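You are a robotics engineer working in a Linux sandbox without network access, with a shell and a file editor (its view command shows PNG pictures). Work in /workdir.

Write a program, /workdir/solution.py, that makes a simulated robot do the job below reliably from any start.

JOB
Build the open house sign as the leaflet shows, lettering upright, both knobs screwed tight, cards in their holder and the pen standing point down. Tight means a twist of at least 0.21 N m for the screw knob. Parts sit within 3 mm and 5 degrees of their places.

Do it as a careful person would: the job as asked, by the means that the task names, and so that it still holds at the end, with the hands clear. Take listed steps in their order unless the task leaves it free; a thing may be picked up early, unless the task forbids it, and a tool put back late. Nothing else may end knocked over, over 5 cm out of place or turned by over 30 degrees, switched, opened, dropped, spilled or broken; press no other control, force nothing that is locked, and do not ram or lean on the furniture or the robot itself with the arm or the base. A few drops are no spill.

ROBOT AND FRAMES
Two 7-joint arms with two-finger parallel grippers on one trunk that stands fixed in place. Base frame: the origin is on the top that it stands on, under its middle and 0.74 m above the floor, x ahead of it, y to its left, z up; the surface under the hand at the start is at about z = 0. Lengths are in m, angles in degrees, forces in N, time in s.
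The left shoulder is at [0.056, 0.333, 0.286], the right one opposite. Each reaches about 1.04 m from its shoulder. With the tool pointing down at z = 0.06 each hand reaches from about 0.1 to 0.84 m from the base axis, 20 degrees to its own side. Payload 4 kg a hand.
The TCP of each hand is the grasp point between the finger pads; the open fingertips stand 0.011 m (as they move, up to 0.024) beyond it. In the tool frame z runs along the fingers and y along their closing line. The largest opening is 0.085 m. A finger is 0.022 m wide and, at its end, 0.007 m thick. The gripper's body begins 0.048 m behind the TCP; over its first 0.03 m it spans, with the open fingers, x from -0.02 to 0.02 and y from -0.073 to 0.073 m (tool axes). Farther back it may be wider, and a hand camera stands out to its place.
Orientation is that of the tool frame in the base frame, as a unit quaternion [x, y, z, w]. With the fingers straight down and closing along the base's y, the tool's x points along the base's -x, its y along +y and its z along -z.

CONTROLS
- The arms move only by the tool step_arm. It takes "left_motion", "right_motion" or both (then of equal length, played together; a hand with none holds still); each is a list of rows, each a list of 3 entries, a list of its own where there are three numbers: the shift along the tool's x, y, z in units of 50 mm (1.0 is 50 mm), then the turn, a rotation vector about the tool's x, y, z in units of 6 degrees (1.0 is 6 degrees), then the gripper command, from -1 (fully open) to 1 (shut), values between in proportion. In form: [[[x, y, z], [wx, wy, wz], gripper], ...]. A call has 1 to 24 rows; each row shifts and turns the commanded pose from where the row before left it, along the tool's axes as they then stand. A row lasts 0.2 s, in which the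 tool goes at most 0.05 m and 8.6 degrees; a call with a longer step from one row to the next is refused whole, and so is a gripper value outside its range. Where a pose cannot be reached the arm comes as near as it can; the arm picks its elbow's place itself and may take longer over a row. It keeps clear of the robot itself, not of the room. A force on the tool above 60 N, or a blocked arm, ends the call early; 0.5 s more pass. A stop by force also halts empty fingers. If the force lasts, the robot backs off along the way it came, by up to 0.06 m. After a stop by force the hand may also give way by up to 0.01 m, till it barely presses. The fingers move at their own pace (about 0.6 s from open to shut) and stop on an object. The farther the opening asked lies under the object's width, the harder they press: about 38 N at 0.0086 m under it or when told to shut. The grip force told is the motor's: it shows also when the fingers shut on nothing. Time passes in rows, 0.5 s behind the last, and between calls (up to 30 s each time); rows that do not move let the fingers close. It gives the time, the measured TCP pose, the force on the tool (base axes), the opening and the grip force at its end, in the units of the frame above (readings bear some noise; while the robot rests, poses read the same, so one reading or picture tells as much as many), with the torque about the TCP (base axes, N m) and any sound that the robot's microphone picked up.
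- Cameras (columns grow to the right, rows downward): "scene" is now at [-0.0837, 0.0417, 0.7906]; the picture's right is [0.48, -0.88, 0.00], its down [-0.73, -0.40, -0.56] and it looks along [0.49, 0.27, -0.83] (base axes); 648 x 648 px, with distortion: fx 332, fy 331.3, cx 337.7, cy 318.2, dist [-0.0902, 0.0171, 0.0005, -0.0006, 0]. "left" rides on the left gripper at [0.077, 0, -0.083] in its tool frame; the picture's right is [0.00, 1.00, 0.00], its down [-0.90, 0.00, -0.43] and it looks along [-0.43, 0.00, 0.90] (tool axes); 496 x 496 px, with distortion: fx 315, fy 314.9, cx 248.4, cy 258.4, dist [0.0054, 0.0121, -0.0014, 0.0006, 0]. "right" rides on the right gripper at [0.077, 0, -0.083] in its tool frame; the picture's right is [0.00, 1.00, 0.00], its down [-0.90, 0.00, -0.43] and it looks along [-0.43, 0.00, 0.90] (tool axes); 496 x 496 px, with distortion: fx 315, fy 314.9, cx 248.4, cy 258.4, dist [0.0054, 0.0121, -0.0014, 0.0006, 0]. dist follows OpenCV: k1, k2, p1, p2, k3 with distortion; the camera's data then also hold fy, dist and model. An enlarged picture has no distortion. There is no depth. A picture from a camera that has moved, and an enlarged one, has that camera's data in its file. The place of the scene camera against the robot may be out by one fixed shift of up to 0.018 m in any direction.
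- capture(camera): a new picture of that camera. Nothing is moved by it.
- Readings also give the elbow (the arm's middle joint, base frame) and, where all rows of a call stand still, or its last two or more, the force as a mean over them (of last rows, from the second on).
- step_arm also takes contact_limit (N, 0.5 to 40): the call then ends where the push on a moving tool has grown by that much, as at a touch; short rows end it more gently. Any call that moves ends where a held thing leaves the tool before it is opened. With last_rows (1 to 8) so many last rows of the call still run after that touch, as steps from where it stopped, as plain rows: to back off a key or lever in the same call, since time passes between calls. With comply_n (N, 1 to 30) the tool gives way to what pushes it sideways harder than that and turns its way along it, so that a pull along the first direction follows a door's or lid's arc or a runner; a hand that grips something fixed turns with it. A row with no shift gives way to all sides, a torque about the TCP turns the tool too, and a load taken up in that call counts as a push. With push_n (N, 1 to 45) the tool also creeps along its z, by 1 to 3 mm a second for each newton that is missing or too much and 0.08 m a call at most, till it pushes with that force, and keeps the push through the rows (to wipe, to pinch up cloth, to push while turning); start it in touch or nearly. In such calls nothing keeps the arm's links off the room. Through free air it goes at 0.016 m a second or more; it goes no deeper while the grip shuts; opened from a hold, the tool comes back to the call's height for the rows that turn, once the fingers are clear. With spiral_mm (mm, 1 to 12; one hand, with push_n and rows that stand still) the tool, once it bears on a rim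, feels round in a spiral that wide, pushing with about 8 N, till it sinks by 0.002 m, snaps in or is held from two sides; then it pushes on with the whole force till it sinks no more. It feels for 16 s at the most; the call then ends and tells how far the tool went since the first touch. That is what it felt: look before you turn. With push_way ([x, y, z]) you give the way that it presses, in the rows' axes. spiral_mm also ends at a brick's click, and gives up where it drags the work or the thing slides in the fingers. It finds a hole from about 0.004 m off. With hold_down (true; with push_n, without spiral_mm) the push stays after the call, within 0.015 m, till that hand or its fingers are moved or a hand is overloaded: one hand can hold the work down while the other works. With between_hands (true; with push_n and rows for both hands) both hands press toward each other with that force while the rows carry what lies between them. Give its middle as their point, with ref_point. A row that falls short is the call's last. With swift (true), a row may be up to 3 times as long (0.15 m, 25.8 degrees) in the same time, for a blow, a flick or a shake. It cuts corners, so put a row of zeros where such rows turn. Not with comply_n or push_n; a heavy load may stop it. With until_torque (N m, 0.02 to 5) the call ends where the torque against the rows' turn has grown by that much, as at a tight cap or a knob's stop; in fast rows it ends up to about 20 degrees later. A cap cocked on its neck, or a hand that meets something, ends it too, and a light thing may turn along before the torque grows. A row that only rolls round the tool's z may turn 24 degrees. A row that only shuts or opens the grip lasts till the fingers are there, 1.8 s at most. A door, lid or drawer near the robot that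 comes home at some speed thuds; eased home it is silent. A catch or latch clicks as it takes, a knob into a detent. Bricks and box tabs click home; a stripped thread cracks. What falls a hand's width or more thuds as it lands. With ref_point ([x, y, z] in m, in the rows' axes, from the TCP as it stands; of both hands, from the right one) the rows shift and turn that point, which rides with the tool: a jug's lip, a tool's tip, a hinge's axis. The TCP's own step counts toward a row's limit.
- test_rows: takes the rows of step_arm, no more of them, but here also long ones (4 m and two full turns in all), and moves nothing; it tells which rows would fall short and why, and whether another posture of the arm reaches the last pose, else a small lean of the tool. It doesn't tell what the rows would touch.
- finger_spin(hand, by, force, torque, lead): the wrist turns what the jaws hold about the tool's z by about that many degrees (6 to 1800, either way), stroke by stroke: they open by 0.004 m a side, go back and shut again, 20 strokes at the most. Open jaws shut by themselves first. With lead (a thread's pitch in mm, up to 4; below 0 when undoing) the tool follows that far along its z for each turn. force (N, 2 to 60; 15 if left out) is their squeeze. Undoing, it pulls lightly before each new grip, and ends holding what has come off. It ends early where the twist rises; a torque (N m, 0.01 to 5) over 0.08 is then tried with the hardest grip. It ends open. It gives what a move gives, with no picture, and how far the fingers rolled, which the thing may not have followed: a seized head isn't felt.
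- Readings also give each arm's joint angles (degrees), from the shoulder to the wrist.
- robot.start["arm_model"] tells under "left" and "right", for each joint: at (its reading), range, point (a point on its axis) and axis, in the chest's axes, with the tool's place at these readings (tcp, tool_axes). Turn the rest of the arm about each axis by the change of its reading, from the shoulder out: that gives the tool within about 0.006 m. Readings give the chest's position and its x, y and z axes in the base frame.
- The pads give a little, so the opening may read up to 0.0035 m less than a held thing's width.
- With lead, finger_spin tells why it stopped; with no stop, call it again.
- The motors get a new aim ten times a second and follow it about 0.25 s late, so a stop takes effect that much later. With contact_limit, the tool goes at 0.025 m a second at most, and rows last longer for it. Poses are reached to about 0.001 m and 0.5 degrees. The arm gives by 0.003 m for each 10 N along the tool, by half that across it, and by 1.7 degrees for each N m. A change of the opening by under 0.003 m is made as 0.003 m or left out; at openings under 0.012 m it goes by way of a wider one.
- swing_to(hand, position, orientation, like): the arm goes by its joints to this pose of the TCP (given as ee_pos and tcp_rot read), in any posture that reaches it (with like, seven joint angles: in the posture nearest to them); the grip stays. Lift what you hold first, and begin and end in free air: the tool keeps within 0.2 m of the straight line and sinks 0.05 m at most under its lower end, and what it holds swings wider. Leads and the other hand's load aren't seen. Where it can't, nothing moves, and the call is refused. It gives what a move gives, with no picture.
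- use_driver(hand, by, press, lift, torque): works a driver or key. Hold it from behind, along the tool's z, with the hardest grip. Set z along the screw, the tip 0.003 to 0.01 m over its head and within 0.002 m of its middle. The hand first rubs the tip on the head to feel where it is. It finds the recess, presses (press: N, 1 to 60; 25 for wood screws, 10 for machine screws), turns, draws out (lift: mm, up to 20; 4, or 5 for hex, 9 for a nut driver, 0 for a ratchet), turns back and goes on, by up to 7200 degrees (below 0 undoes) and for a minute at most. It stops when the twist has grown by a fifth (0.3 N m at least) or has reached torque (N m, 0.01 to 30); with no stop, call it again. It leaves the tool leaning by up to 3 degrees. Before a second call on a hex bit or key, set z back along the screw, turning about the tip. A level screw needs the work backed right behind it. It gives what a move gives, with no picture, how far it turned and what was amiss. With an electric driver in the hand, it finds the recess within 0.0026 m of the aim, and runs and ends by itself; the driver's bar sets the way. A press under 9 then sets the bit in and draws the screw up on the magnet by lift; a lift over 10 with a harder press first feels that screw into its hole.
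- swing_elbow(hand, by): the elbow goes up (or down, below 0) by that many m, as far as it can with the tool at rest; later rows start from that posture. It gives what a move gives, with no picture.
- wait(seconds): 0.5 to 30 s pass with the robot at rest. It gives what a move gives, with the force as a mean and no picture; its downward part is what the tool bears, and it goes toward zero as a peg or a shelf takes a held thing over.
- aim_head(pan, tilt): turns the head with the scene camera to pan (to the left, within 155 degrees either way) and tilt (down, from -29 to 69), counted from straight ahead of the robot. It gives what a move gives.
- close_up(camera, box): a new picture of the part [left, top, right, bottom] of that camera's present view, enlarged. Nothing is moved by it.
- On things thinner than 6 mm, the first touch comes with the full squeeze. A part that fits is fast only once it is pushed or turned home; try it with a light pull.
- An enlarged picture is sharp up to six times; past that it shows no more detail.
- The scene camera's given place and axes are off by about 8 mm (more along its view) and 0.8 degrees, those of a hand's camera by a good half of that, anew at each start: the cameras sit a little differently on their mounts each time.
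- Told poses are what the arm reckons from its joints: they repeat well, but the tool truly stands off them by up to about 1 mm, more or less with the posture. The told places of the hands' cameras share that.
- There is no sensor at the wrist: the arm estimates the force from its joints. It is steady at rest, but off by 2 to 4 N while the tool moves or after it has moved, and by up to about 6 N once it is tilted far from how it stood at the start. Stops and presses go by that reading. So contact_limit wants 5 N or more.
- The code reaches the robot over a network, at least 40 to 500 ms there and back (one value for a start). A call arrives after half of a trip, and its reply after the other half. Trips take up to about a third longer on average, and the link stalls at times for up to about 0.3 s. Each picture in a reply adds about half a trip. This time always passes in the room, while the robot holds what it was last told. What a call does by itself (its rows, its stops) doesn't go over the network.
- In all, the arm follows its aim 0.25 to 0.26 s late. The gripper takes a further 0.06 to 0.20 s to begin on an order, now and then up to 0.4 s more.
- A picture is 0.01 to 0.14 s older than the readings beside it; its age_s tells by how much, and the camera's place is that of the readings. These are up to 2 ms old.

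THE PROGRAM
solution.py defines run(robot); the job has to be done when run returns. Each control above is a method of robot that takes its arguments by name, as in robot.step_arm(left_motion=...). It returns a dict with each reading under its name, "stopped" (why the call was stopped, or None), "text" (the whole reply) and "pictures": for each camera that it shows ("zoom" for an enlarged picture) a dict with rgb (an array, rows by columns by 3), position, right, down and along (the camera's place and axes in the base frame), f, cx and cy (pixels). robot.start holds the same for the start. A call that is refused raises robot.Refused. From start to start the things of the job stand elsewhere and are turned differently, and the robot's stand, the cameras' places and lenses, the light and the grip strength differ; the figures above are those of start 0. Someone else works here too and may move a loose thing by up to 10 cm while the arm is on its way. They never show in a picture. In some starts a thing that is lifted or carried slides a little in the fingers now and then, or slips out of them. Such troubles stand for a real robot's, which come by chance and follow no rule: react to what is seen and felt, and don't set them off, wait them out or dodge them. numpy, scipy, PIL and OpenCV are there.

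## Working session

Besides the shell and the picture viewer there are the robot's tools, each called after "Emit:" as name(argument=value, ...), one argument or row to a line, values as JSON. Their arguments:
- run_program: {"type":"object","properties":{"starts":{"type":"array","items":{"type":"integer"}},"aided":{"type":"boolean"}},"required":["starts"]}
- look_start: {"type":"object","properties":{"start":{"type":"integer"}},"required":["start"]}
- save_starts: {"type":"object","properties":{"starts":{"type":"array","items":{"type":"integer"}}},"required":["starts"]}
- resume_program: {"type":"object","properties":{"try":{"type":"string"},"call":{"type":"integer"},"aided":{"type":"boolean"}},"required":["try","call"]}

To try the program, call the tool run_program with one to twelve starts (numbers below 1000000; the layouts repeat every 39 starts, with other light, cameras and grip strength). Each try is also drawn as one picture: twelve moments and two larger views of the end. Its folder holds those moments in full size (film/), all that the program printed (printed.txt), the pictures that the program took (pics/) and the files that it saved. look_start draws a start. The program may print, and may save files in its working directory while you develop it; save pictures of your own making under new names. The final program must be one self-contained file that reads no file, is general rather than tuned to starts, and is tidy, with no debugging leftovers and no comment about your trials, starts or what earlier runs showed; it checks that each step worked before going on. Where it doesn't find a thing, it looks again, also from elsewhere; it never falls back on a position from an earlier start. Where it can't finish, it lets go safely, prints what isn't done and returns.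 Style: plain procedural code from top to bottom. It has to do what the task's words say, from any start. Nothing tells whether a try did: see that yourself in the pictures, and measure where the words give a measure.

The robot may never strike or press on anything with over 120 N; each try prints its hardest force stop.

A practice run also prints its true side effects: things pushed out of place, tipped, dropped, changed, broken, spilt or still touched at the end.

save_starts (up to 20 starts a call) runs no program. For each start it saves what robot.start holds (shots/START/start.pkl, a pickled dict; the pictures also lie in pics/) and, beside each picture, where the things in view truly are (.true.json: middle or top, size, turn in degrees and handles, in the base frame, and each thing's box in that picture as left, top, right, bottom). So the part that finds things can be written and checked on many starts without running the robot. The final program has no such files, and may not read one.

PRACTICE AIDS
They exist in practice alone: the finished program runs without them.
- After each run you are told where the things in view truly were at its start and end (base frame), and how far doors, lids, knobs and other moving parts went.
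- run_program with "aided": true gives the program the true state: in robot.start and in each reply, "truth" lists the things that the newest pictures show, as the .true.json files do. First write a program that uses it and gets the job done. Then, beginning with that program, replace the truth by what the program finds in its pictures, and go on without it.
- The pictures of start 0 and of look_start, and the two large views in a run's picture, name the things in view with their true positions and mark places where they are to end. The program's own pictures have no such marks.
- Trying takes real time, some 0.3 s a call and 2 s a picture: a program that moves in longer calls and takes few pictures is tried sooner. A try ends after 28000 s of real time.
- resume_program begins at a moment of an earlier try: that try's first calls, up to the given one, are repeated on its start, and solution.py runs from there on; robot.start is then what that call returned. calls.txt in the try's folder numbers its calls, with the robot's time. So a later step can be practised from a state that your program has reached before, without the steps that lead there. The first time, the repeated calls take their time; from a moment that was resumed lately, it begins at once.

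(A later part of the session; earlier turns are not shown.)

```bash
cd /workdir && cat src/d_parts.py src/h_plan.py
```

```text
# ---------------------------------------------------------------- the parts of the kit
# Each part's frame has z up and y along the sign, as the part stands in the finished sign.

MAT_TOP, ROOM_ROUND_MAT = 0.008, 0.225
POST_X, POST_Y, POST_HEIGHT, STUD_TOP = 0.035, 0.098, 0.148, 0.167
RECESS, PEN_HOLE = (-0.03, 0.04, -0.007), (-0.03, -0.075, -0.018)
KNOB_SHAPE = [(0.0109, 0), (0.0109, 0.0124), (0.0147, 0.016), (0.0147, 0.028), (0.0102, 0.0344), (0.005, 0.0369)]
PEN_SHAPE = [(0.0035, 0), (0.0055, 0.003), (0.0055, 0.028), (0.0055, 0.12), (0.004, 0.128)]
UPRIGHT, ON_FACE, ON_END = [np.eye(4)], [turn(Y, 90)], [turn(X, 90)]
HALF_TURNS = [np.eye(4), turn(Z, 180)]
ALL_ROUND = [turn(Z, a) for a in range(0, 360, 15)]
SKEWS = [0, 7, -7, 15, -15, 24, -24, 34, -34, 45, -45]
BLOCK_SKEWS = [(a, 0, 0.0007 * abs(a)) for a in SKEWS]


def grid(*axes):
    return np.stack(np.meshgrid(*axes, indexing='ij'), -1).reshape(-1, len(axes))


def steps(first, last, step):
    return np.linspace(first, last, int(np.ceil((last - first) / step - 1e-6)) + 1)


def skeleton(solids, spacing):
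    """Points along the edges of solids."""
    points = []
    for S, half in solids:
        inner = grid(*(steps(-h, h, spacing) for h in half))
        points.append(apply(S, inner[(np.abs(inner) > half - 1e-9).sum(1) >= 2]))
    return np.vstack(points)


def face_points(S, half):
    """Points well within the faces of a solid."""
    shares = grid(*[[-1, -0.7, -0.25, 0.25, 0.7, 1]] * 3)
    return apply(S, shares[(np.abs(shares) == 1).sum(1) == 1] * half)


def ways_to_grip(lo, hi, axis, points, leans, enough, seats=((0, 0, 0),)):
    """Tool poses that close across one axis of the box lo..hi, with one of its points at one of the tool's seats.

    Gives the poses, their widths, and their pad areas on the box as a share of what is enough."""
    lo, hi, across = np.array(lo), np.array(hi), np.eye(3)[axis]
    way = -Z if axis < 2 else X
    square = frame(R=np.c_[np.cross(across, way), across, way])
    attitudes = [turn(across, a) @ square @ flip @ inv(frame(seat)) for a in leans for flip in HALF_TURNS for seat in seats]
    poses = np.array([shifted(T, p + across * ((lo + hi) / 2 - p)) for p in points for T in attitudes])
    width = hi[axis] - lo[axis]
    pad = grid(steps(-0.01, 0.01, 0.002), [0], fingertip(width) - steps(0.001, 0.037, 0.002))
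    spots = pad @ poses[:, :3, :3].transpose(0, 2, 1) + poses[:, None, :3, 3]
    hold = ((spots > lo) & (spots < hi)).all(2).sum(1) * 4e-6 / enough
    return poses[hold > 0.6], np.full((hold > 0.6).sum(), width), hold[hold > 0.6]


def make_kind(colour, hull, edges=None, cores=None, outline=None, grips=(), **more):
    """All that is known of a kind of part.

    hull: boxes that hold it, the main one first; cores: boxes within it; outline: the box that it looks like;
    twins: turns that leave it the same; lookalikes: turns that leave its outline nearly the same;
    lies: how it may be found; rests: how it may be put down; rack: the boxes of the rack that it comes in;
    marks: spots of another colour; lumps: its convex pieces; bias: how much upright poses are favoured;
    mouth: the edges by which other parts are lined up with it; sharpness: the share of its edges that can show;
    slides: shifts after which some of its edges lie on others;
    skews: how far it may be turned and tipped by the closing fingers, and how much wider they open for that."""
    hull = [solid(*box) for box in hull]
    kind = dict(colour=colour, hull=hull, middle=hull[0][0][:3, 3], skin=skeleton(hull, 0.016),
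                cores=hull if cores is None else [solid(*box) for box in cores],
                outline=solid(*outline) if outline else hull[0],
                edges=np.vstack(edges or [box_edges(S[:3, 3] - half, S[:3, 3] + half) for S, half in hull]),
                twins=UPRIGHT, lookalikes=UPRIGHT, lies=UPRIGHT, rests=[], rack=[], marks=[], lumps=[],
                bias=0.0, sharpness=1.0, skews=[(0, 0, 0)])
    half = kind['outline'][1]
    slides = np.outer(np.arange(0.004, max(0.45 * half.max(), 0.007), 0.004), np.eye(3)[np.argmax(half)])
    kind.update({'mouth': kind['edges'], 'slides': [0 * X, *slides, *-slides], **more})
    kind['paint'] = [(colour, face_points(*kind['outline']))] + kind['marks']
    if grips:
        poses, widths, holds = (np.concatenate(each) for each in zip(*(ways_to_grip(*grip) for grip in grips)))
        fits = clearance(poses, balls_at(widths + 0.007), hull, -1) > 0.002
        poses, widths, holds = poses[fits], widths[fits], holds[fits]
        sights = (kind['skin'] - (poses @ MOUNT)[:, None, :3, 3]) @ (poses @ MOUNT)[:, :3, :3]
        unseen = (sights[..., 1] < -0.77 * sights[..., 2]).any(1)
        aside = norm((poses[:, :3, 3] + 0.006 * poses[:, :3, 2] - kind['middle'])[:, :2])
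        kind.update(grasps=poses, widths=widths,
                    costs=12 * np.maximum(1 - holds, 0) ** 2 + 1.5 * unseen + (aside / 0.035) ** 2)
    return kind


def base_kind():
    body = [-0.065, -0.125, -0.026], [0.065, 0.125, 0]
    holes = [rectangle(POST_X, y, 0.0073, 0.0073) for y in (-POST_Y, POST_Y)]
    holes += [circle(*PEN_HOLE[:2], 0.006), rectangle(*RECESS[:2], 0.014, 0.051)]
    return make_kind('walnut', [body], [box_edges(*body)] + [rim_edges(hole, 0) for hole in holes],
                     lookalikes=HALF_TURNS)


def leaflet_kind():
    kind = make_kind('white', [([-0.001, -0.21, 0], [0.001, 0.21, 0.31])], lies=[turn(Y, 31)])
    prop = solid([-0.001, -0.21, -0.27], [0.001, 0.21, 0], frame([0, 0, 0.31]) @ turn(Y, -38))
    kind['hull'] = kind['hull'] + [prop]
    kind['skin'] = skeleton(kind['hull'], 0.05)
    return kind


def post_kind():
    body = [-0.01, -0.01, 0], [0.01, 0.01, POST_HEIGHT]
    tenon = [-0.007, -0.007, -0.018], [0.007, 0.007, 0]
    stud = [-0.004, -0.004, POST_HEIGHT], [0.004, 0.004, STUD_TOP]
    box = box_edges(*body)
    notched = (box[:, [1, 2, 4, 5]] == [0.01, POST_HEIGHT] * 2).all(1)
    notch = [(-0.01, 0.01), (-0.005, 0.01), (-0.005, 0.004), (0.005, 0.004), (0.005, 0.01), (0.01, 0.01)]
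    edges = np.vstack([
        box[~notched], rim_edges(notch, POST_HEIGHT)[:-1], box_edges([-0.007, -0.007, -0.016], tenon[1]),
        unpainted(lathe_edges([(0.004, POST_HEIGHT), (0.004, STUD_TOP - 0.002), (0.003, STUD_TOP)], [2], 16)),
        [np.r_[x, 0.01, 0, x, 0.01, POST_HEIGHT - 0.01, Y, Y, 0, 0] for x in (-0.0036, 0.0036)]])
    points = grid([0], [0], [0.13, 0.115, 0.1, 0.085])
    return make_kind('white', [body, tenon, stud], [edges],
                     [body, ([-0.0028, -0.0028, POST_HEIGHT], [0.0028, 0.0028, STUD_TOP - 0.0005])],
                     grips=[(*body, axis, points, range(-90, 91, 15), 5e-4) for axis in (0, 1)],
                     lookalikes=ALL_ROUND[::2], lies=[frame(0.002 * Z)] + ON_FACE, rests=ON_FACE + ON_END,
                     mouth=edges[edges[:, [2, 5]].min(1) >= POST_HEIGHT],
                     rack=[solid([-0.014, -0.014, -0.018], [0.014, 0.014, 0])])


def panel_kind(colour, height, sunk):
    body = [-0.003, -0.093, 0], [0.003, 0.093, height]
    points = grid([0], steps(-0.024, 0.024, 0.006), height + steps(-0.006, 0.015, 0.003))
    return make_kind(colour, [body], grips=[(*body, 0, points, range(-24, 25, 3), 4e-4)],
                     lies=UPRIGHT + ON_FACE, rack=[solid([-0.011, -0.1, 0], [0.011, 0.1, sunk])])


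def rail_kind():
    body = [-0.011, -0.118, 0], [0.011, 0.118, 0.01]
    holes = [rim_edges(circle(0, y, 0.0049), 0.01) for y in (-POST_Y, POST_Y)]
    points = grid([0], steps(-0.024, 0.024, 0.006), steps(0.006, 0.021, 0.003))
    return make_kind('white', [body], [box_edges(*body)] + holes,
                     grips=[(*body, 0, points, range(-24, 1, 6), 2.2e-4)], twins=HALF_TURNS,
                     lies=[frame(0.012 * Z)] + UPRIGHT, rests=UPRIGHT,
                     rack=[solid([-0.021, y - 0.006, -0.012], [0.021, y + 0.006, 0]) for y in (-0.059, 0.059)])


def knob_kind():
    band = [-0.015, -0.0025, 0.0155], [0.015, 0.0025, 0.0285]
    seats = grid([-0.005, 0, 0.005], [0], [0.005, 0.009, 0.013, 0.017])
    rings = [np.c_[circle(0, 0, r, 12), np.full(12, z)] for r, z in KNOB_SHAPE]
    return make_kind('brass', [([-0.015, -0.015, 0], [0.015, 0.015, 0.0373])], [lathe_edges(KNOB_SHAPE, [0])],
                     [([-0.0075, -0.0075, 0], [0.0075, 0.0075, 0.034]), ([-0.01, -0.01, 0.016], [0.01, 0.01, 0.028])],
                     ([-0.0105, -0.0105, 0.005], [0.0105, 0.0105, 0.033]),
                     [(*band, 0, [0.022 * Z], steps(-180, 0, 7.5), 5.5e-5, seats),
                      ([-0.004, -0.004, 0], [0.004, 0.004, 0.037], 2, [0 * Z], [0], 9e-5, seats)],
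                     twins=ALL_ROUND, rests=UPRIGHT + ON_END, sharpness=0.75,
                     lumps=[np.vstack(rings[:2]), np.vstack(rings[1:])],
                     skews=[(a, tip, 0.0001 * np.hypot(a, tip)) for tip in (0, 20, -20) for a in SKEWS])


def block_grips(body):
    """Grips by the faces from above, and by the upper and lower edge for a block that lies on a face."""
    height, along = body[1][2], steps(-0.048, 0.048, 0.008)
    off_face = np.outer([-1, 1], body[1][0] + np.array([0.004, 0.009, 0.011, 0.013])).ravel()
    return [(*body, 0, grid([0], along, steps(height - 0.021, height + 0.009, 0.005)), steps(-75, 0, 7.5), 3.5e-4),
            (*body, 2, grid(off_face, along, [0]), [-45, -30, 0, 30, 45, 135, 150, 180, 210, 225], 1.7e-4)]


def holder_kind():
    body = [-0.013, -0.05, 0], [0.013, 0.05, 0.028]
    return make_kind('black', [body], [box_edges(*body), rim_edges(rectangle(0, 0, 0.0081, 0.046), 0.028)],
                     grips=block_grips(body), bias=0.1, skews=BLOCK_SKEWS, twins=HALF_TURNS,
                     slides=grid([0, -0.005, 0.005], [0, -0.005, 0.005], [0]), sharpness=0.9,
                     lies=UPRIGHT + ON_END, rests=UPRIGHT + ON_END,
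                     lookalikes=[turn(Y, a) for a in (0, -12, 12, -25, 25, 90, 180, 270)])


def cards_kind():
    body = [-0.007, -0.0445, 0], [0.007, 0.0445, 0.051]
    stripe = [np.r_[side * 0.007, -0.0445, 0.047, side * 0.007, 0.0445, 0.047, side * X, side * X, 0, 0]
              for side in (-1, 1)]
    return make_kind('white', [body], [box_edges(*body), stripe], grips=block_grips(body), twins=HALF_TURNS,
                     skews=BLOCK_SKEWS, lies=UPRIGHT + ON_FACE + ON_END, rests=UPRIGHT + ON_FACE + ON_END,
                     lookalikes=[np.eye(4), turn(Y, 10), turn(Y, -10), turn(X, 180)],
                     marks=[('teal', grid([-0.007, 0.007], steps(-0.04, 0.04, 0.01), [0.049]))])


def pen_kind():
    barrel = [-0.0055, -0.002, 0.03], [0.0055, 0.002, 0.118]
    return make_kind('teal', [([-0.0055, -0.0055, 0], [0.0055, 0.0055, 0.128])],
                     [unpainted(lathe_edges(PEN_SHAPE[:3], [], 24)), lathe_edges(PEN_SHAPE[2:], [2], 24)],
                     [([-0.0038, -0.0038, 0.003], [0.0038, 0.0038, 0.12])],
                     ([-0.004, -0.004, 0.028], [0.004, 0.004, 0.126]),
                     [(*barrel, 0, grid([0], [0], [0.095, 0.11]), steps(-90, 0, 7.5), 9e-5,
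                       grid([0], [0], [0.006, 0.014]))],
                     twins=ALL_ROUND, lies=UPRIGHT + ON_END, rests=ON_END, lookalikes=[np.eye(4), turn(X, 180)],
                     rack=[solid([-0.012, -0.012, 0], [0.012, 0.012, 0.022])])


def make_kit():
    """The things of the job, in the order in which they are looked for."""
    post, knob = post_kind(), knob_kind()
    return {'mat': make_kind('grey', [([-0.14, -0.36, 0], [0.14, 0.36, MAT_TOP])]), 'base': base_kind(),
            'leaflet': leaflet_kind(), 'red panel': panel_kind('red', 0.086, 0.03),
            'green strip': panel_kind('green', 0.03, 0.013), 'blue strip': panel_kind('blue', 0.03, 0.013),
            'pen': pen_kind(), 'rail': rail_kind(), 'first post': post, 'second post': post,
            'first knob': knob, 'second knob': knob, 'holder': holder_kind(), 'cards': cards_kind()}

# ---------------------------------------------------------------- choosing grasps and places

PICK_PLAY, RELEASE_PLAY, REGRASP_COST = 0.013, 0.009, 8.0


def make_place(pose, entry=0.0, hosts=(), aside=(0, 0, 0), cost=0.0, give=6.0, axial=False):
    """A pose for a part.

    entry: how deep it sinks into its hosts; aside: a step out from under an overhang; give: how far it may lean
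    as it goes in; axial: it is to be screwed on."""
    way = [0 * Z, (entry + (0.03 if axial else 0.014)) * Z]
    if any(aside):
        way[1:] = (entry + 0.008) * Z, (entry + 0.014) * Z + aside
    return dict(pose=pose, entry=entry, hosts=hosts, way=np.array(way), cost=cost, give=give, axial=axial)


def tool_costs(tools, widths, place, play, solids):
    """What it costs to have the hand at these poses, and to come and go there; infinite where it cannot be."""
    costs = 0.7 * (1 - tools[:, 2, 2] ** 2) / tools[:, 2, 2] ** 2 + 6 * tools[:, 2, 1] ** 2
    way = np.vstack([place['way'], place['way'][-1] + 0.1 * Z])
    for shift in way:
        costs += strain(shifted(tools, shift)) * (1 if shift[2] == 0 else 0.3)
    gaps = np.where(costs < np.inf, 0.04, 0)
    stops = [(way[0], 0)] + [(shift, play) for a, b in zip(way, way[1:])
                             for shift in np.linspace(a, b, 1 + int(np.ceil(norm(b - a) / 0.02)), endpoint=False)]
    for shift, wider in stops:
        live = gaps > 0.001
        if live.any():
            gaps[live] = np.minimum(gaps[live], clearance(shifted(tools[live], shift), balls_at(widths[live] + wider), solids))
    return np.where(gaps > 0.001, costs + (np.maximum(0.008 - gaps, 0) / 0.0025) ** 2, np.inf)


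def place_costs(name, place, play, grasps, widths):
    """The cost of each grasp with the part at the place, and the tool's pose for it."""
    twins = np.array(things[name]['kind']['twins'])
    tools = place['pose'] @ twins[:, None] @ grasps
    costs = np.full(tools.shape[:2], np.inf)
    fair = (tools[..., 2, 2] < (-0.96 if place['axial'] else -0.45)) & (np.abs(tools[..., 2, 1]) < 0.5)
    if fair.any():
        costs[fair] = tool_costs(tools[fair], np.broadcast_to(widths, fair.shape)[fair], place, play, obstacles(name))
        costs[fair] += norm(tools[fair][:, :3, 0] - hand['aim'][:3, 0]) * 0.4
    if place['axial']:
        costs += 50 * (1 + tools[..., 2, 2]) + 400 * norm(grasps[:, :2, 3])
    best = np.argmin(costs, 0)
    return costs.min(0) + place['cost'], tools[best, np.arange(len(grasps))]


def free_spots(name, count=6):
    """Level spots on or by the mat with room for a part and a hand, away from where the sign is built."""
    radius = norm(things[name]['kind']['hull'][0][1])
    spots = grid(steps(-0.22, 0.22, 0.01), steps(-0.45, 0.45, 0.01)) + things['mat']['pose'][:2, 3]
    within = over('mat', spots)
    spots = spots[(np.abs(within) > radius + 0.005) & (within > -radius - 0.025)]
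    tools = np.array([frame([*at, z + 0.025]) @ DOWN for at, z in zip(spots, floor_at(spots))])
    solids = [(S, half) for S, half in obstacles(name) if S[2, 3] + half[2] > MAT_TOP + 0.001]
    solids.append(solid([-0.065, -0.125, 0], [0.065, 0.125, 0.2], things['base']['pose']))
    room = clearance(tools, np.array([[0, 0, 0.01, radius + 0.005], [0, 0, -0.12, 0.06]]), solids, -1)
    merit = np.minimum(room, 0.02) + 0.01 * (floor_at(spots) > 0) - 0.05 * abs(norm(spots - SHOULDER[:2]) - 0.45)
    chosen = []
    while len(chosen) < count and merit.max() > -0.5:
        chosen.append(spots[np.argmax(merit)])
        merit[norm(spots - chosen[-1]) < 0.08] = -1
    return chosen


def resting_places(name, rests):
    kind, places = things[name]['kind'], []
    for at in free_spots(name):
        for rest in rests:
            yaws = np.arange(0, 360 / len(kind['twins']) if rest[2, 2] > 0.99 else 360, 30.0)
            cost = 2.0 * (over('mat', at) < 0) + 3 * norm(at - things[name]['pose'][:2, 3])
            places += [make_place(pose, cost=cost) for pose in resting(kind, rest, np.tile(at, (len(yaws), 1)), yaws)]
    return places


def whence(name, goals):
    """The place from which a part is to be taken."""
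    thing = things[name]
    near = min(goals, key=lambda goal: norm(goal['pose'][:3, 3] - thing['pose'][:3, 3]))
    if near['hosts'] and norm(near['pose'][:2, 3] - thing['pose'][:2, 3]) < 0.015:
        sunk = max(near['pose'][2, 3] + near['entry'] - thing['pose'][2, 3], 0)
        return make_place(thing['pose'], sunk, aside=(near['way'][-1] - near['way'][1]) * [1, 1, 0])
    return make_place(thing['pose'], 0.03)


def add_rests(name, onward):
    """Adds places to put the part down on its way, with what it costs to get from them to a goal."""
    kind, rests = things[name]['kind'], resting_places(name, things[name]['kind']['rests'])
    if not rests:
        return
    at_rest = np.array([place_costs(name, rest, PICK_PLAY, kind['grasps'], kind['widths'])[0] for rest in rests])
    best = np.min(onward['costs'], 0)
    for _ in range(3):
        by_rest = at_rest + (at_rest + kind['costs'] + best).min(1, keepdims=True) + REGRASP_COST
        best = np.minimum(best, by_rest.min(0))
    onward['places'] += rests
    onward['costs'] += list(by_rest)


def plan_move(name, goals, onward):
    """Chooses a grasp and where to put the part: at a goal, or at a rest from which the goal is in reach.

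    onward keeps what has been worked out about the goals and rests from call to call. Where there is no room for
    a square grip, the part is gripped askew, and the fingers turn it as they close."""
    thing, kind = things[name], things[name]['kind']
    grasps = kind['grasps'], kind['widths']
    if not onward:
        onward.update(places=list(goals), grasp=[],
                      costs=[place_costs(name, goal, RELEASE_PLAY, *grasps)[0] for goal in goals])
    for skew, tip, wider in kind['skews']:
        start, openings = whence(name, goals), np.minimum(kind['widths'] + PICK_PLAY + wider, WIDEST)
        askew = turn(Z, skew) @ turn(unit(np.cross(Z, thing['pose'][:3, 2])), tip)
        start['pose'] = about(apply(thing['pose'], kind['middle']), askew) @ thing['pose']
        costs, tools = place_costs(name, start, PICK_PLAY + wider, *grasps)
        costs += kind['costs'] + thing['doubts']
        costs[clearance(tools, balls_at(openings), placed(thing['pose'], kind['cores']), -1) < 0.0015] = np.inf
        if np.min(costs + onward['costs']) > 3 * REGRASP_COST and len(onward['places']) == len(goals) and kind['rests']:
            add_rests(name, onward)
        totals = costs + onward['costs']
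        totals[:, onward['grasp']] -= 4
        place, grasp = np.unravel_index(np.argmin(totals), totals.shape)
        if totals[place, grasp] < np.inf:
            onward['grasp'] = [grasp]
            return dict(tool=tools[grasp], grasp=grasp, width=kind['widths'][grasp], opening=openings[grasp],
                        askew=wider > 0, start=start, place=onward['places'][place], cost=totals[place, grasp])
    raise NoGrip('there is no way to grip the ' + name)


def place_for_load(places):
    """The best of the places for the part as it sits in the hand, with its pose there; None if none will do."""
    name, within = hand['load']
    width = np.array([grip_width()])
    options = [place_costs(name, place, RELEASE_PLAY, inv(within)[None], width) + (place,) for place in places]
    cost, tool, place = min(options, key=lambda option: option[0][0], default=([np.inf], None, None))
    return dict(place, pose=tool[0] @ within) if cost[0] < np.inf else None


def leaning_place(place):
    """The part's pose at the place, leaning within its give if the hand needs that; None if that is not enough."""
    name, within = hand['load']
    width = np.array([grip_width()] * 5)
    leans = np.array([0, 0.5, -0.5, 1, -1]) * place['give']
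    poses = np.array([about(place['pose'][:3, 3], turn(hand['aim'][:3, 1], lean)) @ place['pose'] for lean in leans])
    costs = tool_costs(poses @ inv(within), width, place, RELEASE_PLAY, obstacles(name))
    costs += 8 * (leans / place['give']) ** 2
    return poses[np.argmin(costs)] if costs.min() < np.inf else None
```

```bash
cd /workdir && cat src/i_job.py
```

```text
# ---------------------------------------------------------------- looking closely

LOOSE = ('first knob', 'second knob', 'holder', 'cards')


def camera_over(spot, height, yaw):
    """The tool's pose with the camera looking straight down at a spot."""
    return frame([*spot[:2], height]) @ turn(Z, yaw) @ DOWN @ turn(Z, 90) @ inv(MOUNT)


def view_of(target, distance, yaw, slant=0):
    """An easy, clear pose of the tool from which the camera looks at a point, turned and slanted about as asked."""
    options = grid(steps(-180, 165, 15), steps(-40, 40, 10))
    overhead = camera_over(target + 0.12 * distance * X, target[2] + distance, 0)
    tools = np.array([about(target, turn(Z, a) @ turn(Y, b)) @ overhead for a, b in options])
    costs = strain(tools) + (wrap(options[:, 0] - yaw) / 30) ** 2 + ((options[:, 1] - slant) / 15) ** 2
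    costs += 20 * hidden(target + 0.015 * Z, (tools @ MOUNT)[:, :3, 3], obstacles())
    costs[clearance(tools, carried_balls(), obstacles()) < 0.025] = np.inf
    if costs.min() == np.inf:
        raise Trouble('there is no place to look from')
    return tools[np.argmin(costs)]


def look_from(tool, points=None):
    travel(tool)
    settle()
    return look('left', points)


def look_around(round_number):
    """Pictures of the whole work area in front of the left arm; each round from other places."""
    turn_by, radius = [(0, 0.36), (20, 0.3), (-20, 0.42)][round_number % 3]
    views = []
    for bearing, yaw in ((-50, 90), (3, 180), (50, -90)):
        spot = SHOULDER + apply(turn(Z, bearing + turn_by), (radius + 0.04 * (bearing != 3)) * X)
        views.append(look_from(camera_over(spot, 0.55, yaw + turn_by)))
    return views


def calibrate_hand_camera():
    """Finds the mat, the base and the camera's true place on the hand. Gives the pictures of the whole work area."""
    for round_number in range(3):
        lenses['left'] = dict(error=np.eye(4), doubt=0.005, tint=None)
        things['mat']['pose'] = things['base']['pose'] = None
        views = look_around(round_number)
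        if not spot('mat', views, SHOULDER + 0.3 * X, 0.3):
            continue
        lenses['left']['tint'] = mat_tint(views)
        by_tint = [dict(view, image=view['tint'][..., :2].copy(), faint=0.1) for view in views]
        calibrate('left', by_tint, ['mat'], 0.007, 0.03, 0.007)
        if (spot('base', views, things['mat']['pose'][:3, 3], 0.35)
                and calibrate('left', views, ['mat', 'base'], 0.003, 0.005, 0.003) > 0.6):
            return views
    raise Trouble('the mat and the base were not found')


def calibrate_head_camera():
    """Finds the head camera's true place from the mat and the base, with the arm out of its way.

    Gives its picture of the whole work area, and closer ones of the mat's thirds."""
    thirds = [apply(things['mat']['pose'], grid([-0.14, 0.14], [y - 0.12, y + 0.12], [0, 0.1])) for y in (-0.24, 0, 0.24)]
    for bearing in (90, 70, 50):
        lenses['scene'] = dict(error=np.eye(4), doubt=0.015, tint=None)
        travel(camera_over(SHOULDER + apply(turn(Z, bearing), 0.42 * X), 0.55, bearing - 140))
        settle()
        views = [look('scene', body_points('mat'), 0.12)] + [look('scene', points, 0.03) for points in thirds]
        lenses['scene']['tint'] = mat_tint(views[:1])
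        if calibrate_from_afar(views[2]) and calibrate('scene', views, ['mat', 'base'], 0.015, 0.008, 0) > 0.5:
            lenses['scene']['doubt'] = 0.002
            return views
    raise Trouble('the head camera does not show the base')


def survey():
    """Finds the mat, the base, the cameras' true places, the parts and whatever else stands about."""
    far = calibrate_hand_camera()
    whole, *thirds = calibrate_head_camera()
    for name in list(things)[2:]:
        spot(name, far + [whole], things['mat']['pose'][:3, 3], 0.5)
        note_rack(name)
    near = [look_from(view_of(things['base']['pose'][:3, 3], 0.25, yaw, slant), body_points('base'))
            for yaw, slant in ((-90, -10), (180, -30), (90, 0))]
    calibrate('left', near + far, ['base'], 0.003, 0.004, 0.003)
    calibrate('left', near + far, ['mat', 'base'], 0.002, 0.001, 0.002)
    lenses['left']['doubt'] = 0.0015
    standing = ['base'] + [name for name in things if things[name]['rack']]
    for sigma, reach in ((0.008, 0.006), (0.004, 0.002)):
        calibrate('scene', near + far + thirds, standing, sigma, reach, 0.003)
    for name in list(things)[:1:-1]:
        if things[name]['pose'] is None or name in LOOSE:
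            locate(name)
    clutter[:] = find_clutter(far)


def note_rack(name):
    """A part that stands upright and was never moved stands in its rack, if its kind has one."""
    thing = things[name]
    if thing['kind']['rack'] and not thing['moved'] and thing['pose'] is not None and thing['pose'][2, 2] > 0.99:
        if name.endswith(('strip', 'panel')) and thing['pose'][:3, 0] @ things['base']['pose'][:3, 0] < 0:
            thing['pose'] = thing['pose'] @ turn(Z, 180)
        thing['rack'] = placed(thing['pose'], thing['kind']['rack'])
        thing['home'] = make_place(thing['pose'], max(S[2, 3] + half[2] for S, half in thing['rack']) - body_points(name)[:, 2].min())


def look_at(name, distance, aside):
    """Goes to where the camera has a good view of a thing, as far as its place is known."""
    at = apply(things[name]['pose'], things[name]['kind']['middle'])
    travel(view_of(at, distance + norm(things[name]['kind']['outline'][1]), heading(at - SHOULDER) + 180 + aside, -25))


def locate(name):
    """Measures a thing from two sides. If it is not where it was thought to be, looks round there, then everywhere."""
    thing, shunned = things[name], []
    move([raised(hand['aim'], 0.1)], pace=0.03)
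    for attempt in range(6):
        if thing['pose'] is not None:
            side = 40 * np.sign(wrap(heading(hand['aim'][:3, 0]) - heading(thing['pose'][:3, 3] - SHOULDER)))
            look_at(name, 0.22, side)
            settle()
            first = look('left', body_points(name), 0.04)
            look_at(name, 0.22, -side)
            if inspect(name, [first]):
                return
            at = apply(thing['pose'], thing['kind']['middle'])
            shunned = [solid(at - 0.03, at + 0.03)] * (attempt in (2, 4))
        if attempt == 0 and thing['pose'] is not None:
            look_at(name, 0.4, 0)
            spot(name, both_views(at[None], 0.25), at, 0.2)
        elif attempt < 5:
            views = look_around(attempt) + [look('scene', body_points('mat'), 0.12)]
            spot(name, views, things['mat']['pose'][:3, 3], 0.55, shunned)
    raise Trouble('the %s was not found' % name)


def both_views(points, margin):
    settle()
    return [look(camera, points, margin) for camera in ('left', 'scene')]


def convincing(found):
    return found['share'] > 0.5 and found['share'] + found['paint'] > 0.85


def inspect(name, earlier=()):
    """Measures a thing with both cameras from where the hand is now. Tells whether it was seen."""
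    thing = things[name]
    views = [*earlier, *both_views(body_points(name), 0.012 if thing['sure'] else 0.04)]
    found = judge(name, [thing['pose']], views)
    if not thing['sure'] or found['share'] < 0.7 or not convincing(found):
        other = judge(name, candidates(name, views), views)
        found = other if other['score'] > found['score'] + 0.06 * thing['sure'] else found
    thing['sure'] = convincing(found)
    if thing['sure']:
        thing['pose'] = found['pose']
        note_rack(name)
    return thing['sure']


def confirm(name):
    """Checks with the hand's camera that a thing is still where it was measured, and trims that place."""
    thing = things[name]
    settle()
    found = fit_thing(name, thing['pose'], [look('left', body_points(name))], [0.001, 0.001, 0, 0, 0, 1], 0.003)
    thing['sure'] = convincing(found)
    if thing['sure']:
        thing['pose'] = found['pose']
    return thing['sure']


def measure_load(hosts=()):
    """Measures how the part sits in the fingers. Gives the shift and turn by which its hosts look to be off."""
    name, within = hand['load']
    thing = things[name]
    thing['pose'] = hand['aim'] @ within
    views = both_views(np.vstack([body_points(name), body_points(name) - 0.03 * Z * bool(hosts)]), 0.015)
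    check_load()
    tool, sigma = views[0]['told'] @ inv(MOUNT), [0.002, 0.0004, 0.002, 0.4, 2, 0.4]
    thing['pose'] = tool @ within
    found = fit_thing(name, thing['pose'], views, sigma, 0.003, tool, hosts)
    if found['share'] < 0.7:
        pads, pitch = tool @ frame(0.012 * Z), min(np.degrees(0.004 / thing['kind']['outline'][1].max()), 10)
        thing['pose'] = tool @ thing['gripped']
        for slips in (grid([-0.006, 0, 0.006], [0], [0, 0.006, 0.012], [0], [-20, -10, 0, 10, 20], [0]),
                      grid([-0.003, 0, 0.003], [0], [-0.003, 0, 0.003], [0], [-pitch, 0, pitch], [0])):
            guesses = [pads @ nudge(slip) @ inv(pads) @ thing['pose'] for slip in slips]
            thing['pose'] = best_fit(name, guesses, views, sigma, 0.004, tool)['pose']
        other = fit_thing(name, thing['pose'], views, sigma, 0.002, tool, hosts)
        found = other if other['score'] > found['score'] + 0.08 else found
    if found['share'] > 0.4:
        hand['load'] = name, inv(tool) @ found['pose']
    thing['pose'] = tool @ hand['load'][1]
    if found['amiss'] > 0.7:
        raise Trouble('the %s is not where it was' % ' or the '.join(hosts))
    if not hosts:
        return np.eye(4)
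    spots = np.array([things[host]['pose'][:3, 3] for host in hosts])
    lines = [each[-1] - each[0] for each in (spots, spots + found['shifts'])]
    return shifted(about(spots.mean(0), turn(Z, heading(lines[1]) - heading(lines[0]))), found['shifts'].mean(0))


# ---------------------------------------------------------------- taking and placing

TWIST, PITCH = 0.29, 1.25  # N m, mm
KNOB_GRIP = 0.033
WIDTH_DOUBT = 0.0035
FEELS = 0.0012 * np.array([0 * X, 0 * X, X, -X, Y, -Y, X + Y, -X - Y, X - Y, Y - X, 2 * X, -2 * X])


def still_held():
    return grip_width() > 0.4 * things[hand['load'][0]]['width']


def check_load():
    if not still_held():
        raise Trouble('the %s has slipped out of the fingers' % hand['load'][0])


def hover_over(name, tool, width):
    """The tool's pose raised until the fingers are well above a part."""
    lowest = apply(tool, balls_at(width)[:, :3])[:, 2].min()
    return shifted(tool, Z * (body_points(name)[:, 2].max() + 0.028 - lowest))


def approach(name, goals):
    """Goes over a part and measures it from there. Gives the plan for gripping it."""
    onward, seen = {}, False
    for _ in range(6):
        plan = plan_move(name, goals, onward)
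        tool, leave = plan['tool'], plan['start']['way'][-1]
        hover = raised(shifted(hover_over(name, tool, plan['width']), leave * [1, 1, 0]), tool[2, 3] + leave[2])
        off = offset(inv(hand['aim']) @ hover)
        hand['opening'] = plan['opening']
        if seen and norm(off[:3]) < 0.025 and norm(off[3:]) < 16:
            move([hover])
            return plan
        travel(hover)
        seen = confirm(name) or inspect(name)
        if not seen:
            locate(name)
    raise Trouble('the %s could not be measured' % name)


def take(name, goals):
    """Grips a part and lifts it. Gives the place where it is to go."""
    thing, plan = things[name], approach(name, goals)
    grasps = thing['kind']['grasps']
    thing['doubts'] = thing['doubts'] + 2.0 * (norm((grasps - grasps[plan['grasp']]).reshape(-1, 16)) < 0.3)
    way = [shifted(plan['tool'], shift) for shift in plan['start']['way']]
    hand['way out'] = way[1:]
    move(way[:0:-1])
    follow(way[:1], contact_limit=10)
    if norm(hand['aim'][:3, 3] - plan['tool'][:3, 3]) > 0.002:
        raise Trouble('the fingers met something on the way to the ' + name)
    thing.update(width=plan['width'], moved=True, gripped=inv(plan['tool']) @ plan['start']['pose'])
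    if not -WIDTH_DOUBT < set_opening(0) - plan['width'] < WIDTH_DOUBT + 0.008 * plan['askew']:
        set_opening(plan['opening'])
        raise Trouble('the %s is not rightly between the fingers' % name)
    hand['load'] = name, thing['gripped']
    move(way[1:], pace=0.015)
    hand['way out'] = []
    return plan['place']


def holding_at(pose):
    return pose @ inv(hand['load'][1])


def lower_into(place, seat, feel):
    """Lines the part up just over its seat, aside by feel (in the tool's axes), and lowers it.

    Gives how far short of the seat it stopped; the whole entry if one of its ends was held back."""
    entry, seat = place['entry'], shifted(seat, hand['aim'][:3, :3] @ feel * [1, 1, 0])
    above = holding_at(shifted(seat, (entry + 0.004) * Z))
    height = max(hand['aim'][2, 3], above[2, 3] + 0.002)
    move([raised(hand['aim'], height), raised(above, height), above], pace=0.01)
    settle()
    seat = shifted(seat, np.clip(above[:3, 3] - tool_pose()[:3, 3], -0.002, 0.002) * [1, 1, 0])
    before = hand['load'][1]
    for left in [entry - 0.036, -0.003] if entry > 0.04 else [-0.003]:
        stopped = follow([shifted(seat, left * Z) @ inv(before)], contact_limit=7)
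        check_load()
        if len(place['hosts']) > 1:
            measure_load()
            if norm(offset(inv(before) @ hand['load'][1])[3:]) > 2.5:
                return entry
        if stopped:
            break
    return (tool_pose() @ before)[2, 3] - seat[2, 3]


def start_on_thread(name, place, seat):
    """Feels the top of the stud, seeks the spot where the knob sinks below that, and gives it a first twist."""
    top = lower_into(place, seat, 0.0045 * Y)
    if abs(top - place['entry']) > 0.004 or not any(lower_into(place, seat, feel) < top - 0.0011 for feel in FEELS):
        raise Trouble('the %s does not catch its stud' % name)
    follow([about(apply(hand['aim'], hand['load'][1][:3, 3]), turn(Z, -20)) @ hand['aim']], push_n=5)
    hand['aim'] = tool_pose()


def lower_by_touch():
    lowest = apply(hand['aim'], balls_at(grip_width())[:, :3])[:, 2].min()
    follow([shifted(hand['aim'], -lowest * Z)], contact_limit=6)


def put(name, place):
    """Carries the part to a place, lines it up and lowers it until it is seated, or has started on its thread."""
    way, entry = place['way'], place['entry']
    travel(holding_at(shifted(place['pose'], way[-1] + 0.015 * Z * (not entry))))
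    hand['way out'] = [holding_at(shifted(place['pose'], shift)) for shift in way[1:]]
    if len(way) > 2:
        move(hand['way out'][:1], pace=0.015)
    for feel in FEELS[:6]:
        correction, seat = measure_load(place['hosts']), leaning_place(place)
        if seat is None:
            if entry:
                raise Trouble('the %s has slid too far in the fingers' % name)
            return lower_by_touch()
        if place['axial']:
            return start_on_thread(name, place, correction @ seat)
        if lower_into(place, correction @ seat, feel) < np.clip(0.3 * entry, 0.003, 0.006) or not entry:
            return
        move([raised(hand['aim'], holding_at(shifted(seat, way[1]))[2, 3])], pace=0.015)
    raise Trouble('the %s does not go in' % name)


def release():
    name, within = hand['load']
    things[name].update(pose=tool_pose() @ within, sure=True)
    set_opening(max(things[name]['width'], grip_width()) + RELEASE_PLAY)
    hand['load'] = None


def withdraw(name, way=(0 * Z,)):
    """Takes the open fingers off a part, along a place's way."""
    path = [shifted(hand['aim'], shift) for shift in way]
    top = hover_over(name, path[-1], things[name]['width'])[2, 3]
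    hand['way out'] = path + [raised(path[-1], top)]
    move(hand['way out'], pace=0.02)
    hand['way out'] = []


def set_down(name):
    """Puts the held part back in its rack, or on a free spot."""
    thing = things[name]
    place = place_for_load([thing['home']]) if 'home' in thing else None
    place = place or place_for_load(resting_places(name, thing['kind']['rests']))
    if place is None:
        raise Trouble('the %s cannot be put down as it is held' % name)
    put(name, place)
    release()
    withdraw(name, place['way'])
    inspect(name)


def on_stud(name, goals):
    pose = things[name]['pose']
    offs = [pose[:3, 3] - goal['pose'][:3, 3] for goal in goals if goal['axial']]
    return pose[2, 2] > 0.98 and any(norm(off[:2]) < 0.004 and -0.003 < off[2] < 0.0115 for off in offs)


def screw_tight(name):
    """Grips a knob that stands on its stud from straight above, and turns it until it holds the twist twice running."""
    thing = things[name]
    tools = frame(thing['pose'][:3, 3] + KNOB_GRIP * Z) @ turn(Z, heading(hand['aim'][:3, 0])) @ np.array(ALL_ROUND) @ DOWN
    tool = tools[np.argmin(strain(tools) + norm(tools[:, :3, 0] - hand['aim'][:3, 0]))]
    hand['opening'] = thing['width'] + PICK_PLAY
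    if norm(tool[:3, 3] - hand['aim'][:3, 3]) > 0.02:
        travel(hover_over(name, tool, thing['width']))
    hand['way out'] = [hover_over(name, tool, thing['width'])]
    if follow([tool], contact_limit=10):
        raise Trouble('the fingers met something on the way to the ' + name)
    reached = False
    for _ in range(8):
        spun = hand['robot'].finger_spin(hand='left', by=90 if reached else 1800, force=15, torque=TWIST, lead=PITCH)
        hand['readings'] = spun
        sunk, hand['aim'] = hand['aim'][2, 3] - tool_pose()[2, 3], tool_pose()
        thing['pose'][2, 3] = hand['aim'][2, 3] - KNOB_GRIP
        before, reached = reached, 'torque asked' in (spun['stopped'] or '')
        if before and reached:
            thing['tight'] = True
            return
        if spun['fingers rolled'] > 600 and sunk < 0.0008:
            break
    raise Trouble('the %s does not get tight' % name)


def in_place(name, goals):
    """Whether a part sits at one of the goals, and is tight if it is screwed on."""
    thing, kind, pose = things[name], things[name]['kind'], things[name]['pose']
    for goal in goals:
        for twin in kind['twins']:
            there = goal['pose'] @ twin
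            turned = angle(pose[:3, 2], there[:3, 2]) if kind['twins'] is ALL_ROUND else norm(offset(inv(there) @ pose)[3:])
            if norm(apply(pose, kind['middle']) - apply(there, kind['middle'])) < 0.0028 and turned < 4.5:
                return thing['tight'] or not goal['axial']
    return False


def recover(name):
    """After a trouble: notes a part that is lost, and gets the hand back out into free air."""
    settle()
    hand['aim'] = tool_pose()
    things[name]['sure'] = False
    if hand['load'] and not still_held():
        things[name]['pose'] = hand['aim'] @ hand['load'][1]
        things[name]['pose'][2, 3] -= body_points(name)[:, 2].min() - MAT_TOP
        hand['load'] = None
    ahead = [pose for pose in hand['way out'] if pose[2, 3] > hand['aim'][2, 3]]
    hand['way out'] = []
    if ahead:
        follow([raised(hand['aim'], ahead[0][2, 3])] + ahead[1:], pace=0.015, contact_limit=15)


def find_sign_again():
    """Looks whether the base is still where it was; if not, finds it anew, with all that is built on it."""
    before = things['base']['pose']
    look_at('base', 0.26, 0)
    views = both_views(body_points('base'), 0.06)
    if fit_thing('base', before, views, [0.0005, 0.0005, 0, 0, 0, 0.2], 0.001)['share'] > 0.55:
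        return
    if not spot('base', views, before[:3, 3], 0.12) or calibrate('left', views[:1], ['base'], 0, 0.003, 0.003) < 0.55:
        things['base']['pose'] = before
    for thing in things.values():
        if thing['done']:
            thing['pose'] = things['base']['pose'] @ inv(before) @ thing['pose']


def advance(name, goals):
    """Takes a part one step toward its goals: to a rest, to a goal, or down its stud."""
    if not on_stud(name, goals):
        place = take(name, goals)
        put(name, place_for_load([place]) or place)
        release()
        if not place['axial']:
            return withdraw(name, place['way'])
    screw_tight(name)
    withdraw(name)


def bring(name, goals_of, done):
    """Brings a part to one of its goals, by way of rests if need be, until it is seen to be done."""
    last_trouble = None
    for _ in range(12):
        try:
            if hand['load']:
                set_down(name)
                find_sign_again()
            if not things[name]['sure']:
                locate(name)
            goals = things[name]['goals'] = goals_of(name)
            if done(name, goals):
                return
            advance(name, goals)
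            inspect(name)
        except Trouble as trouble:
            recover(name)
            if isinstance(trouble, NoGrip) and isinstance(last_trouble, NoGrip):
                raise
            print('%s; trying again' % trouble)
            last_trouble = trouble
    raise Trouble('the %s is not in its place' % name)


def give_up():
    """Puts down whatever the hand still holds: properly if it can, else straight down until it touches."""
    name = hand['load'][0]
    try:
        set_down(name)
    except Trouble:
        recover(name)
    if hand['load']:
        lower_by_touch()
        release()


# ---------------------------------------------------------------- the job

ORDER = ['first post', 'second post', 'green strip', 'red panel', 'blue strip', 'rail',
         'first knob', 'second knob', 'holder', 'cards', 'pen']


def goals_for(name):
    """Where a part belongs, going by the parts that are already in the sign."""
    base = things['base']['pose']
    posts = ('first post', 'second post')
    if name in posts:
        seats = [base @ frame([POST_X, -POST_Y, 0]), base @ frame([POST_X, POST_Y, 0]) @ turn(Z, 180)]
        other = things[posts[name == posts[0]]]['pose']
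        return [make_place(seat, 0.018, ['base'], give=2) for seat in seats if norm(seat[:3, 3] - other[:3, 3]) > 0.02]
    tops = [apply(things[post]['pose'], POST_HEIGHT * Z) for post in posts]
    if name.endswith('knob'):
        other = things['second knob' if name == 'first knob' else 'first knob']['pose']
        return [make_place(frame([*top[:2], base[2, 3] + POST_HEIGHT + 0.01]), 0.009, [post], give=2, axial=True)
                for post, top in zip(posts, tops) if norm(top - other[:3, 3]) > 0.03]
    if name == 'pen':
        return [make_place(base @ frame(PEN_HOLE), 0.018, ['base'], give=2)]
    if name in ('holder', 'cards'):
        seat, entry, host = base @ frame(RECESS), 0.007, 'base'
        if name == 'cards':
            holder = things['holder']['pose']
            seat, entry, host = frame([*apply(holder, 0.028 * Z)[:2], seat[2, 3] + 0.004], base[:3, :3]), 0.024, 'holder'
        return [make_place(seat @ turn(Y, -lean), entry, [host], -0.02 * base[:3, 0], 0.2 * lean ** 2, 3)
                for lean in (0, 2.5, 5)]
    height = {'green strip': 0, 'red panel': 0.03, 'blue strip': 0.116, 'rail': POST_HEIGHT}[name]
    line = (tops[1] - tops[0]) * np.sign((tops[1] - tops[0]) @ base[:3, 1])
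    seat = frame([*np.mean(tops, 0)[:2], base[2, 3] + height]) @ turn(Z, heading(line) - 90)
    return [make_place(seat, STUD_TOP - height, posts, give=1.2 if name == 'red panel' else 2.5)]


def stand_knobs_up():
    """Stands the knobs on their feet while there is still room to get at them from the side."""
    for name in ('first knob', 'second knob'):
        try:
            bring(name, lambda knob: resting_places(knob, UPRIGHT), lambda knob, _: things[knob]['pose'][2, 2] > 0.98)
        except NoGrip:
            print('The %s is left lying until there is more room.' % name)


def build():
    for name in ORDER:
        if not things[name]['done']:
            bring(name, goals_for, in_place)
            things[name]['done'] = True


def run(robot):
    hand.update(robot=robot, readings=robot.start, opening=WIDEST, load=None)
    hand['aim'], hand['way out'] = tool_pose(), []
    for name, kind in make_kit().items():
        things[name] = dict(kind=kind, pose=None, rack=[], goals=[], doubts=0.0,
                            sure=False, moved=False, tight=False, done=False)
    try:
        park_right_arm()
        move([raised(hand['aim'], 0.42)])
        survey()
        stand_knobs_up()
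        build()
    except Trouble as trouble:
        print('Stopped: %s. Not in place: %s.' % (trouble, ', '.join(name for name in ORDER if not things[name]['done'])))
    if hand['load']:
        give_up()
    follow([lifted(hand['aim'], 0.38)], contact_limit=20)
```

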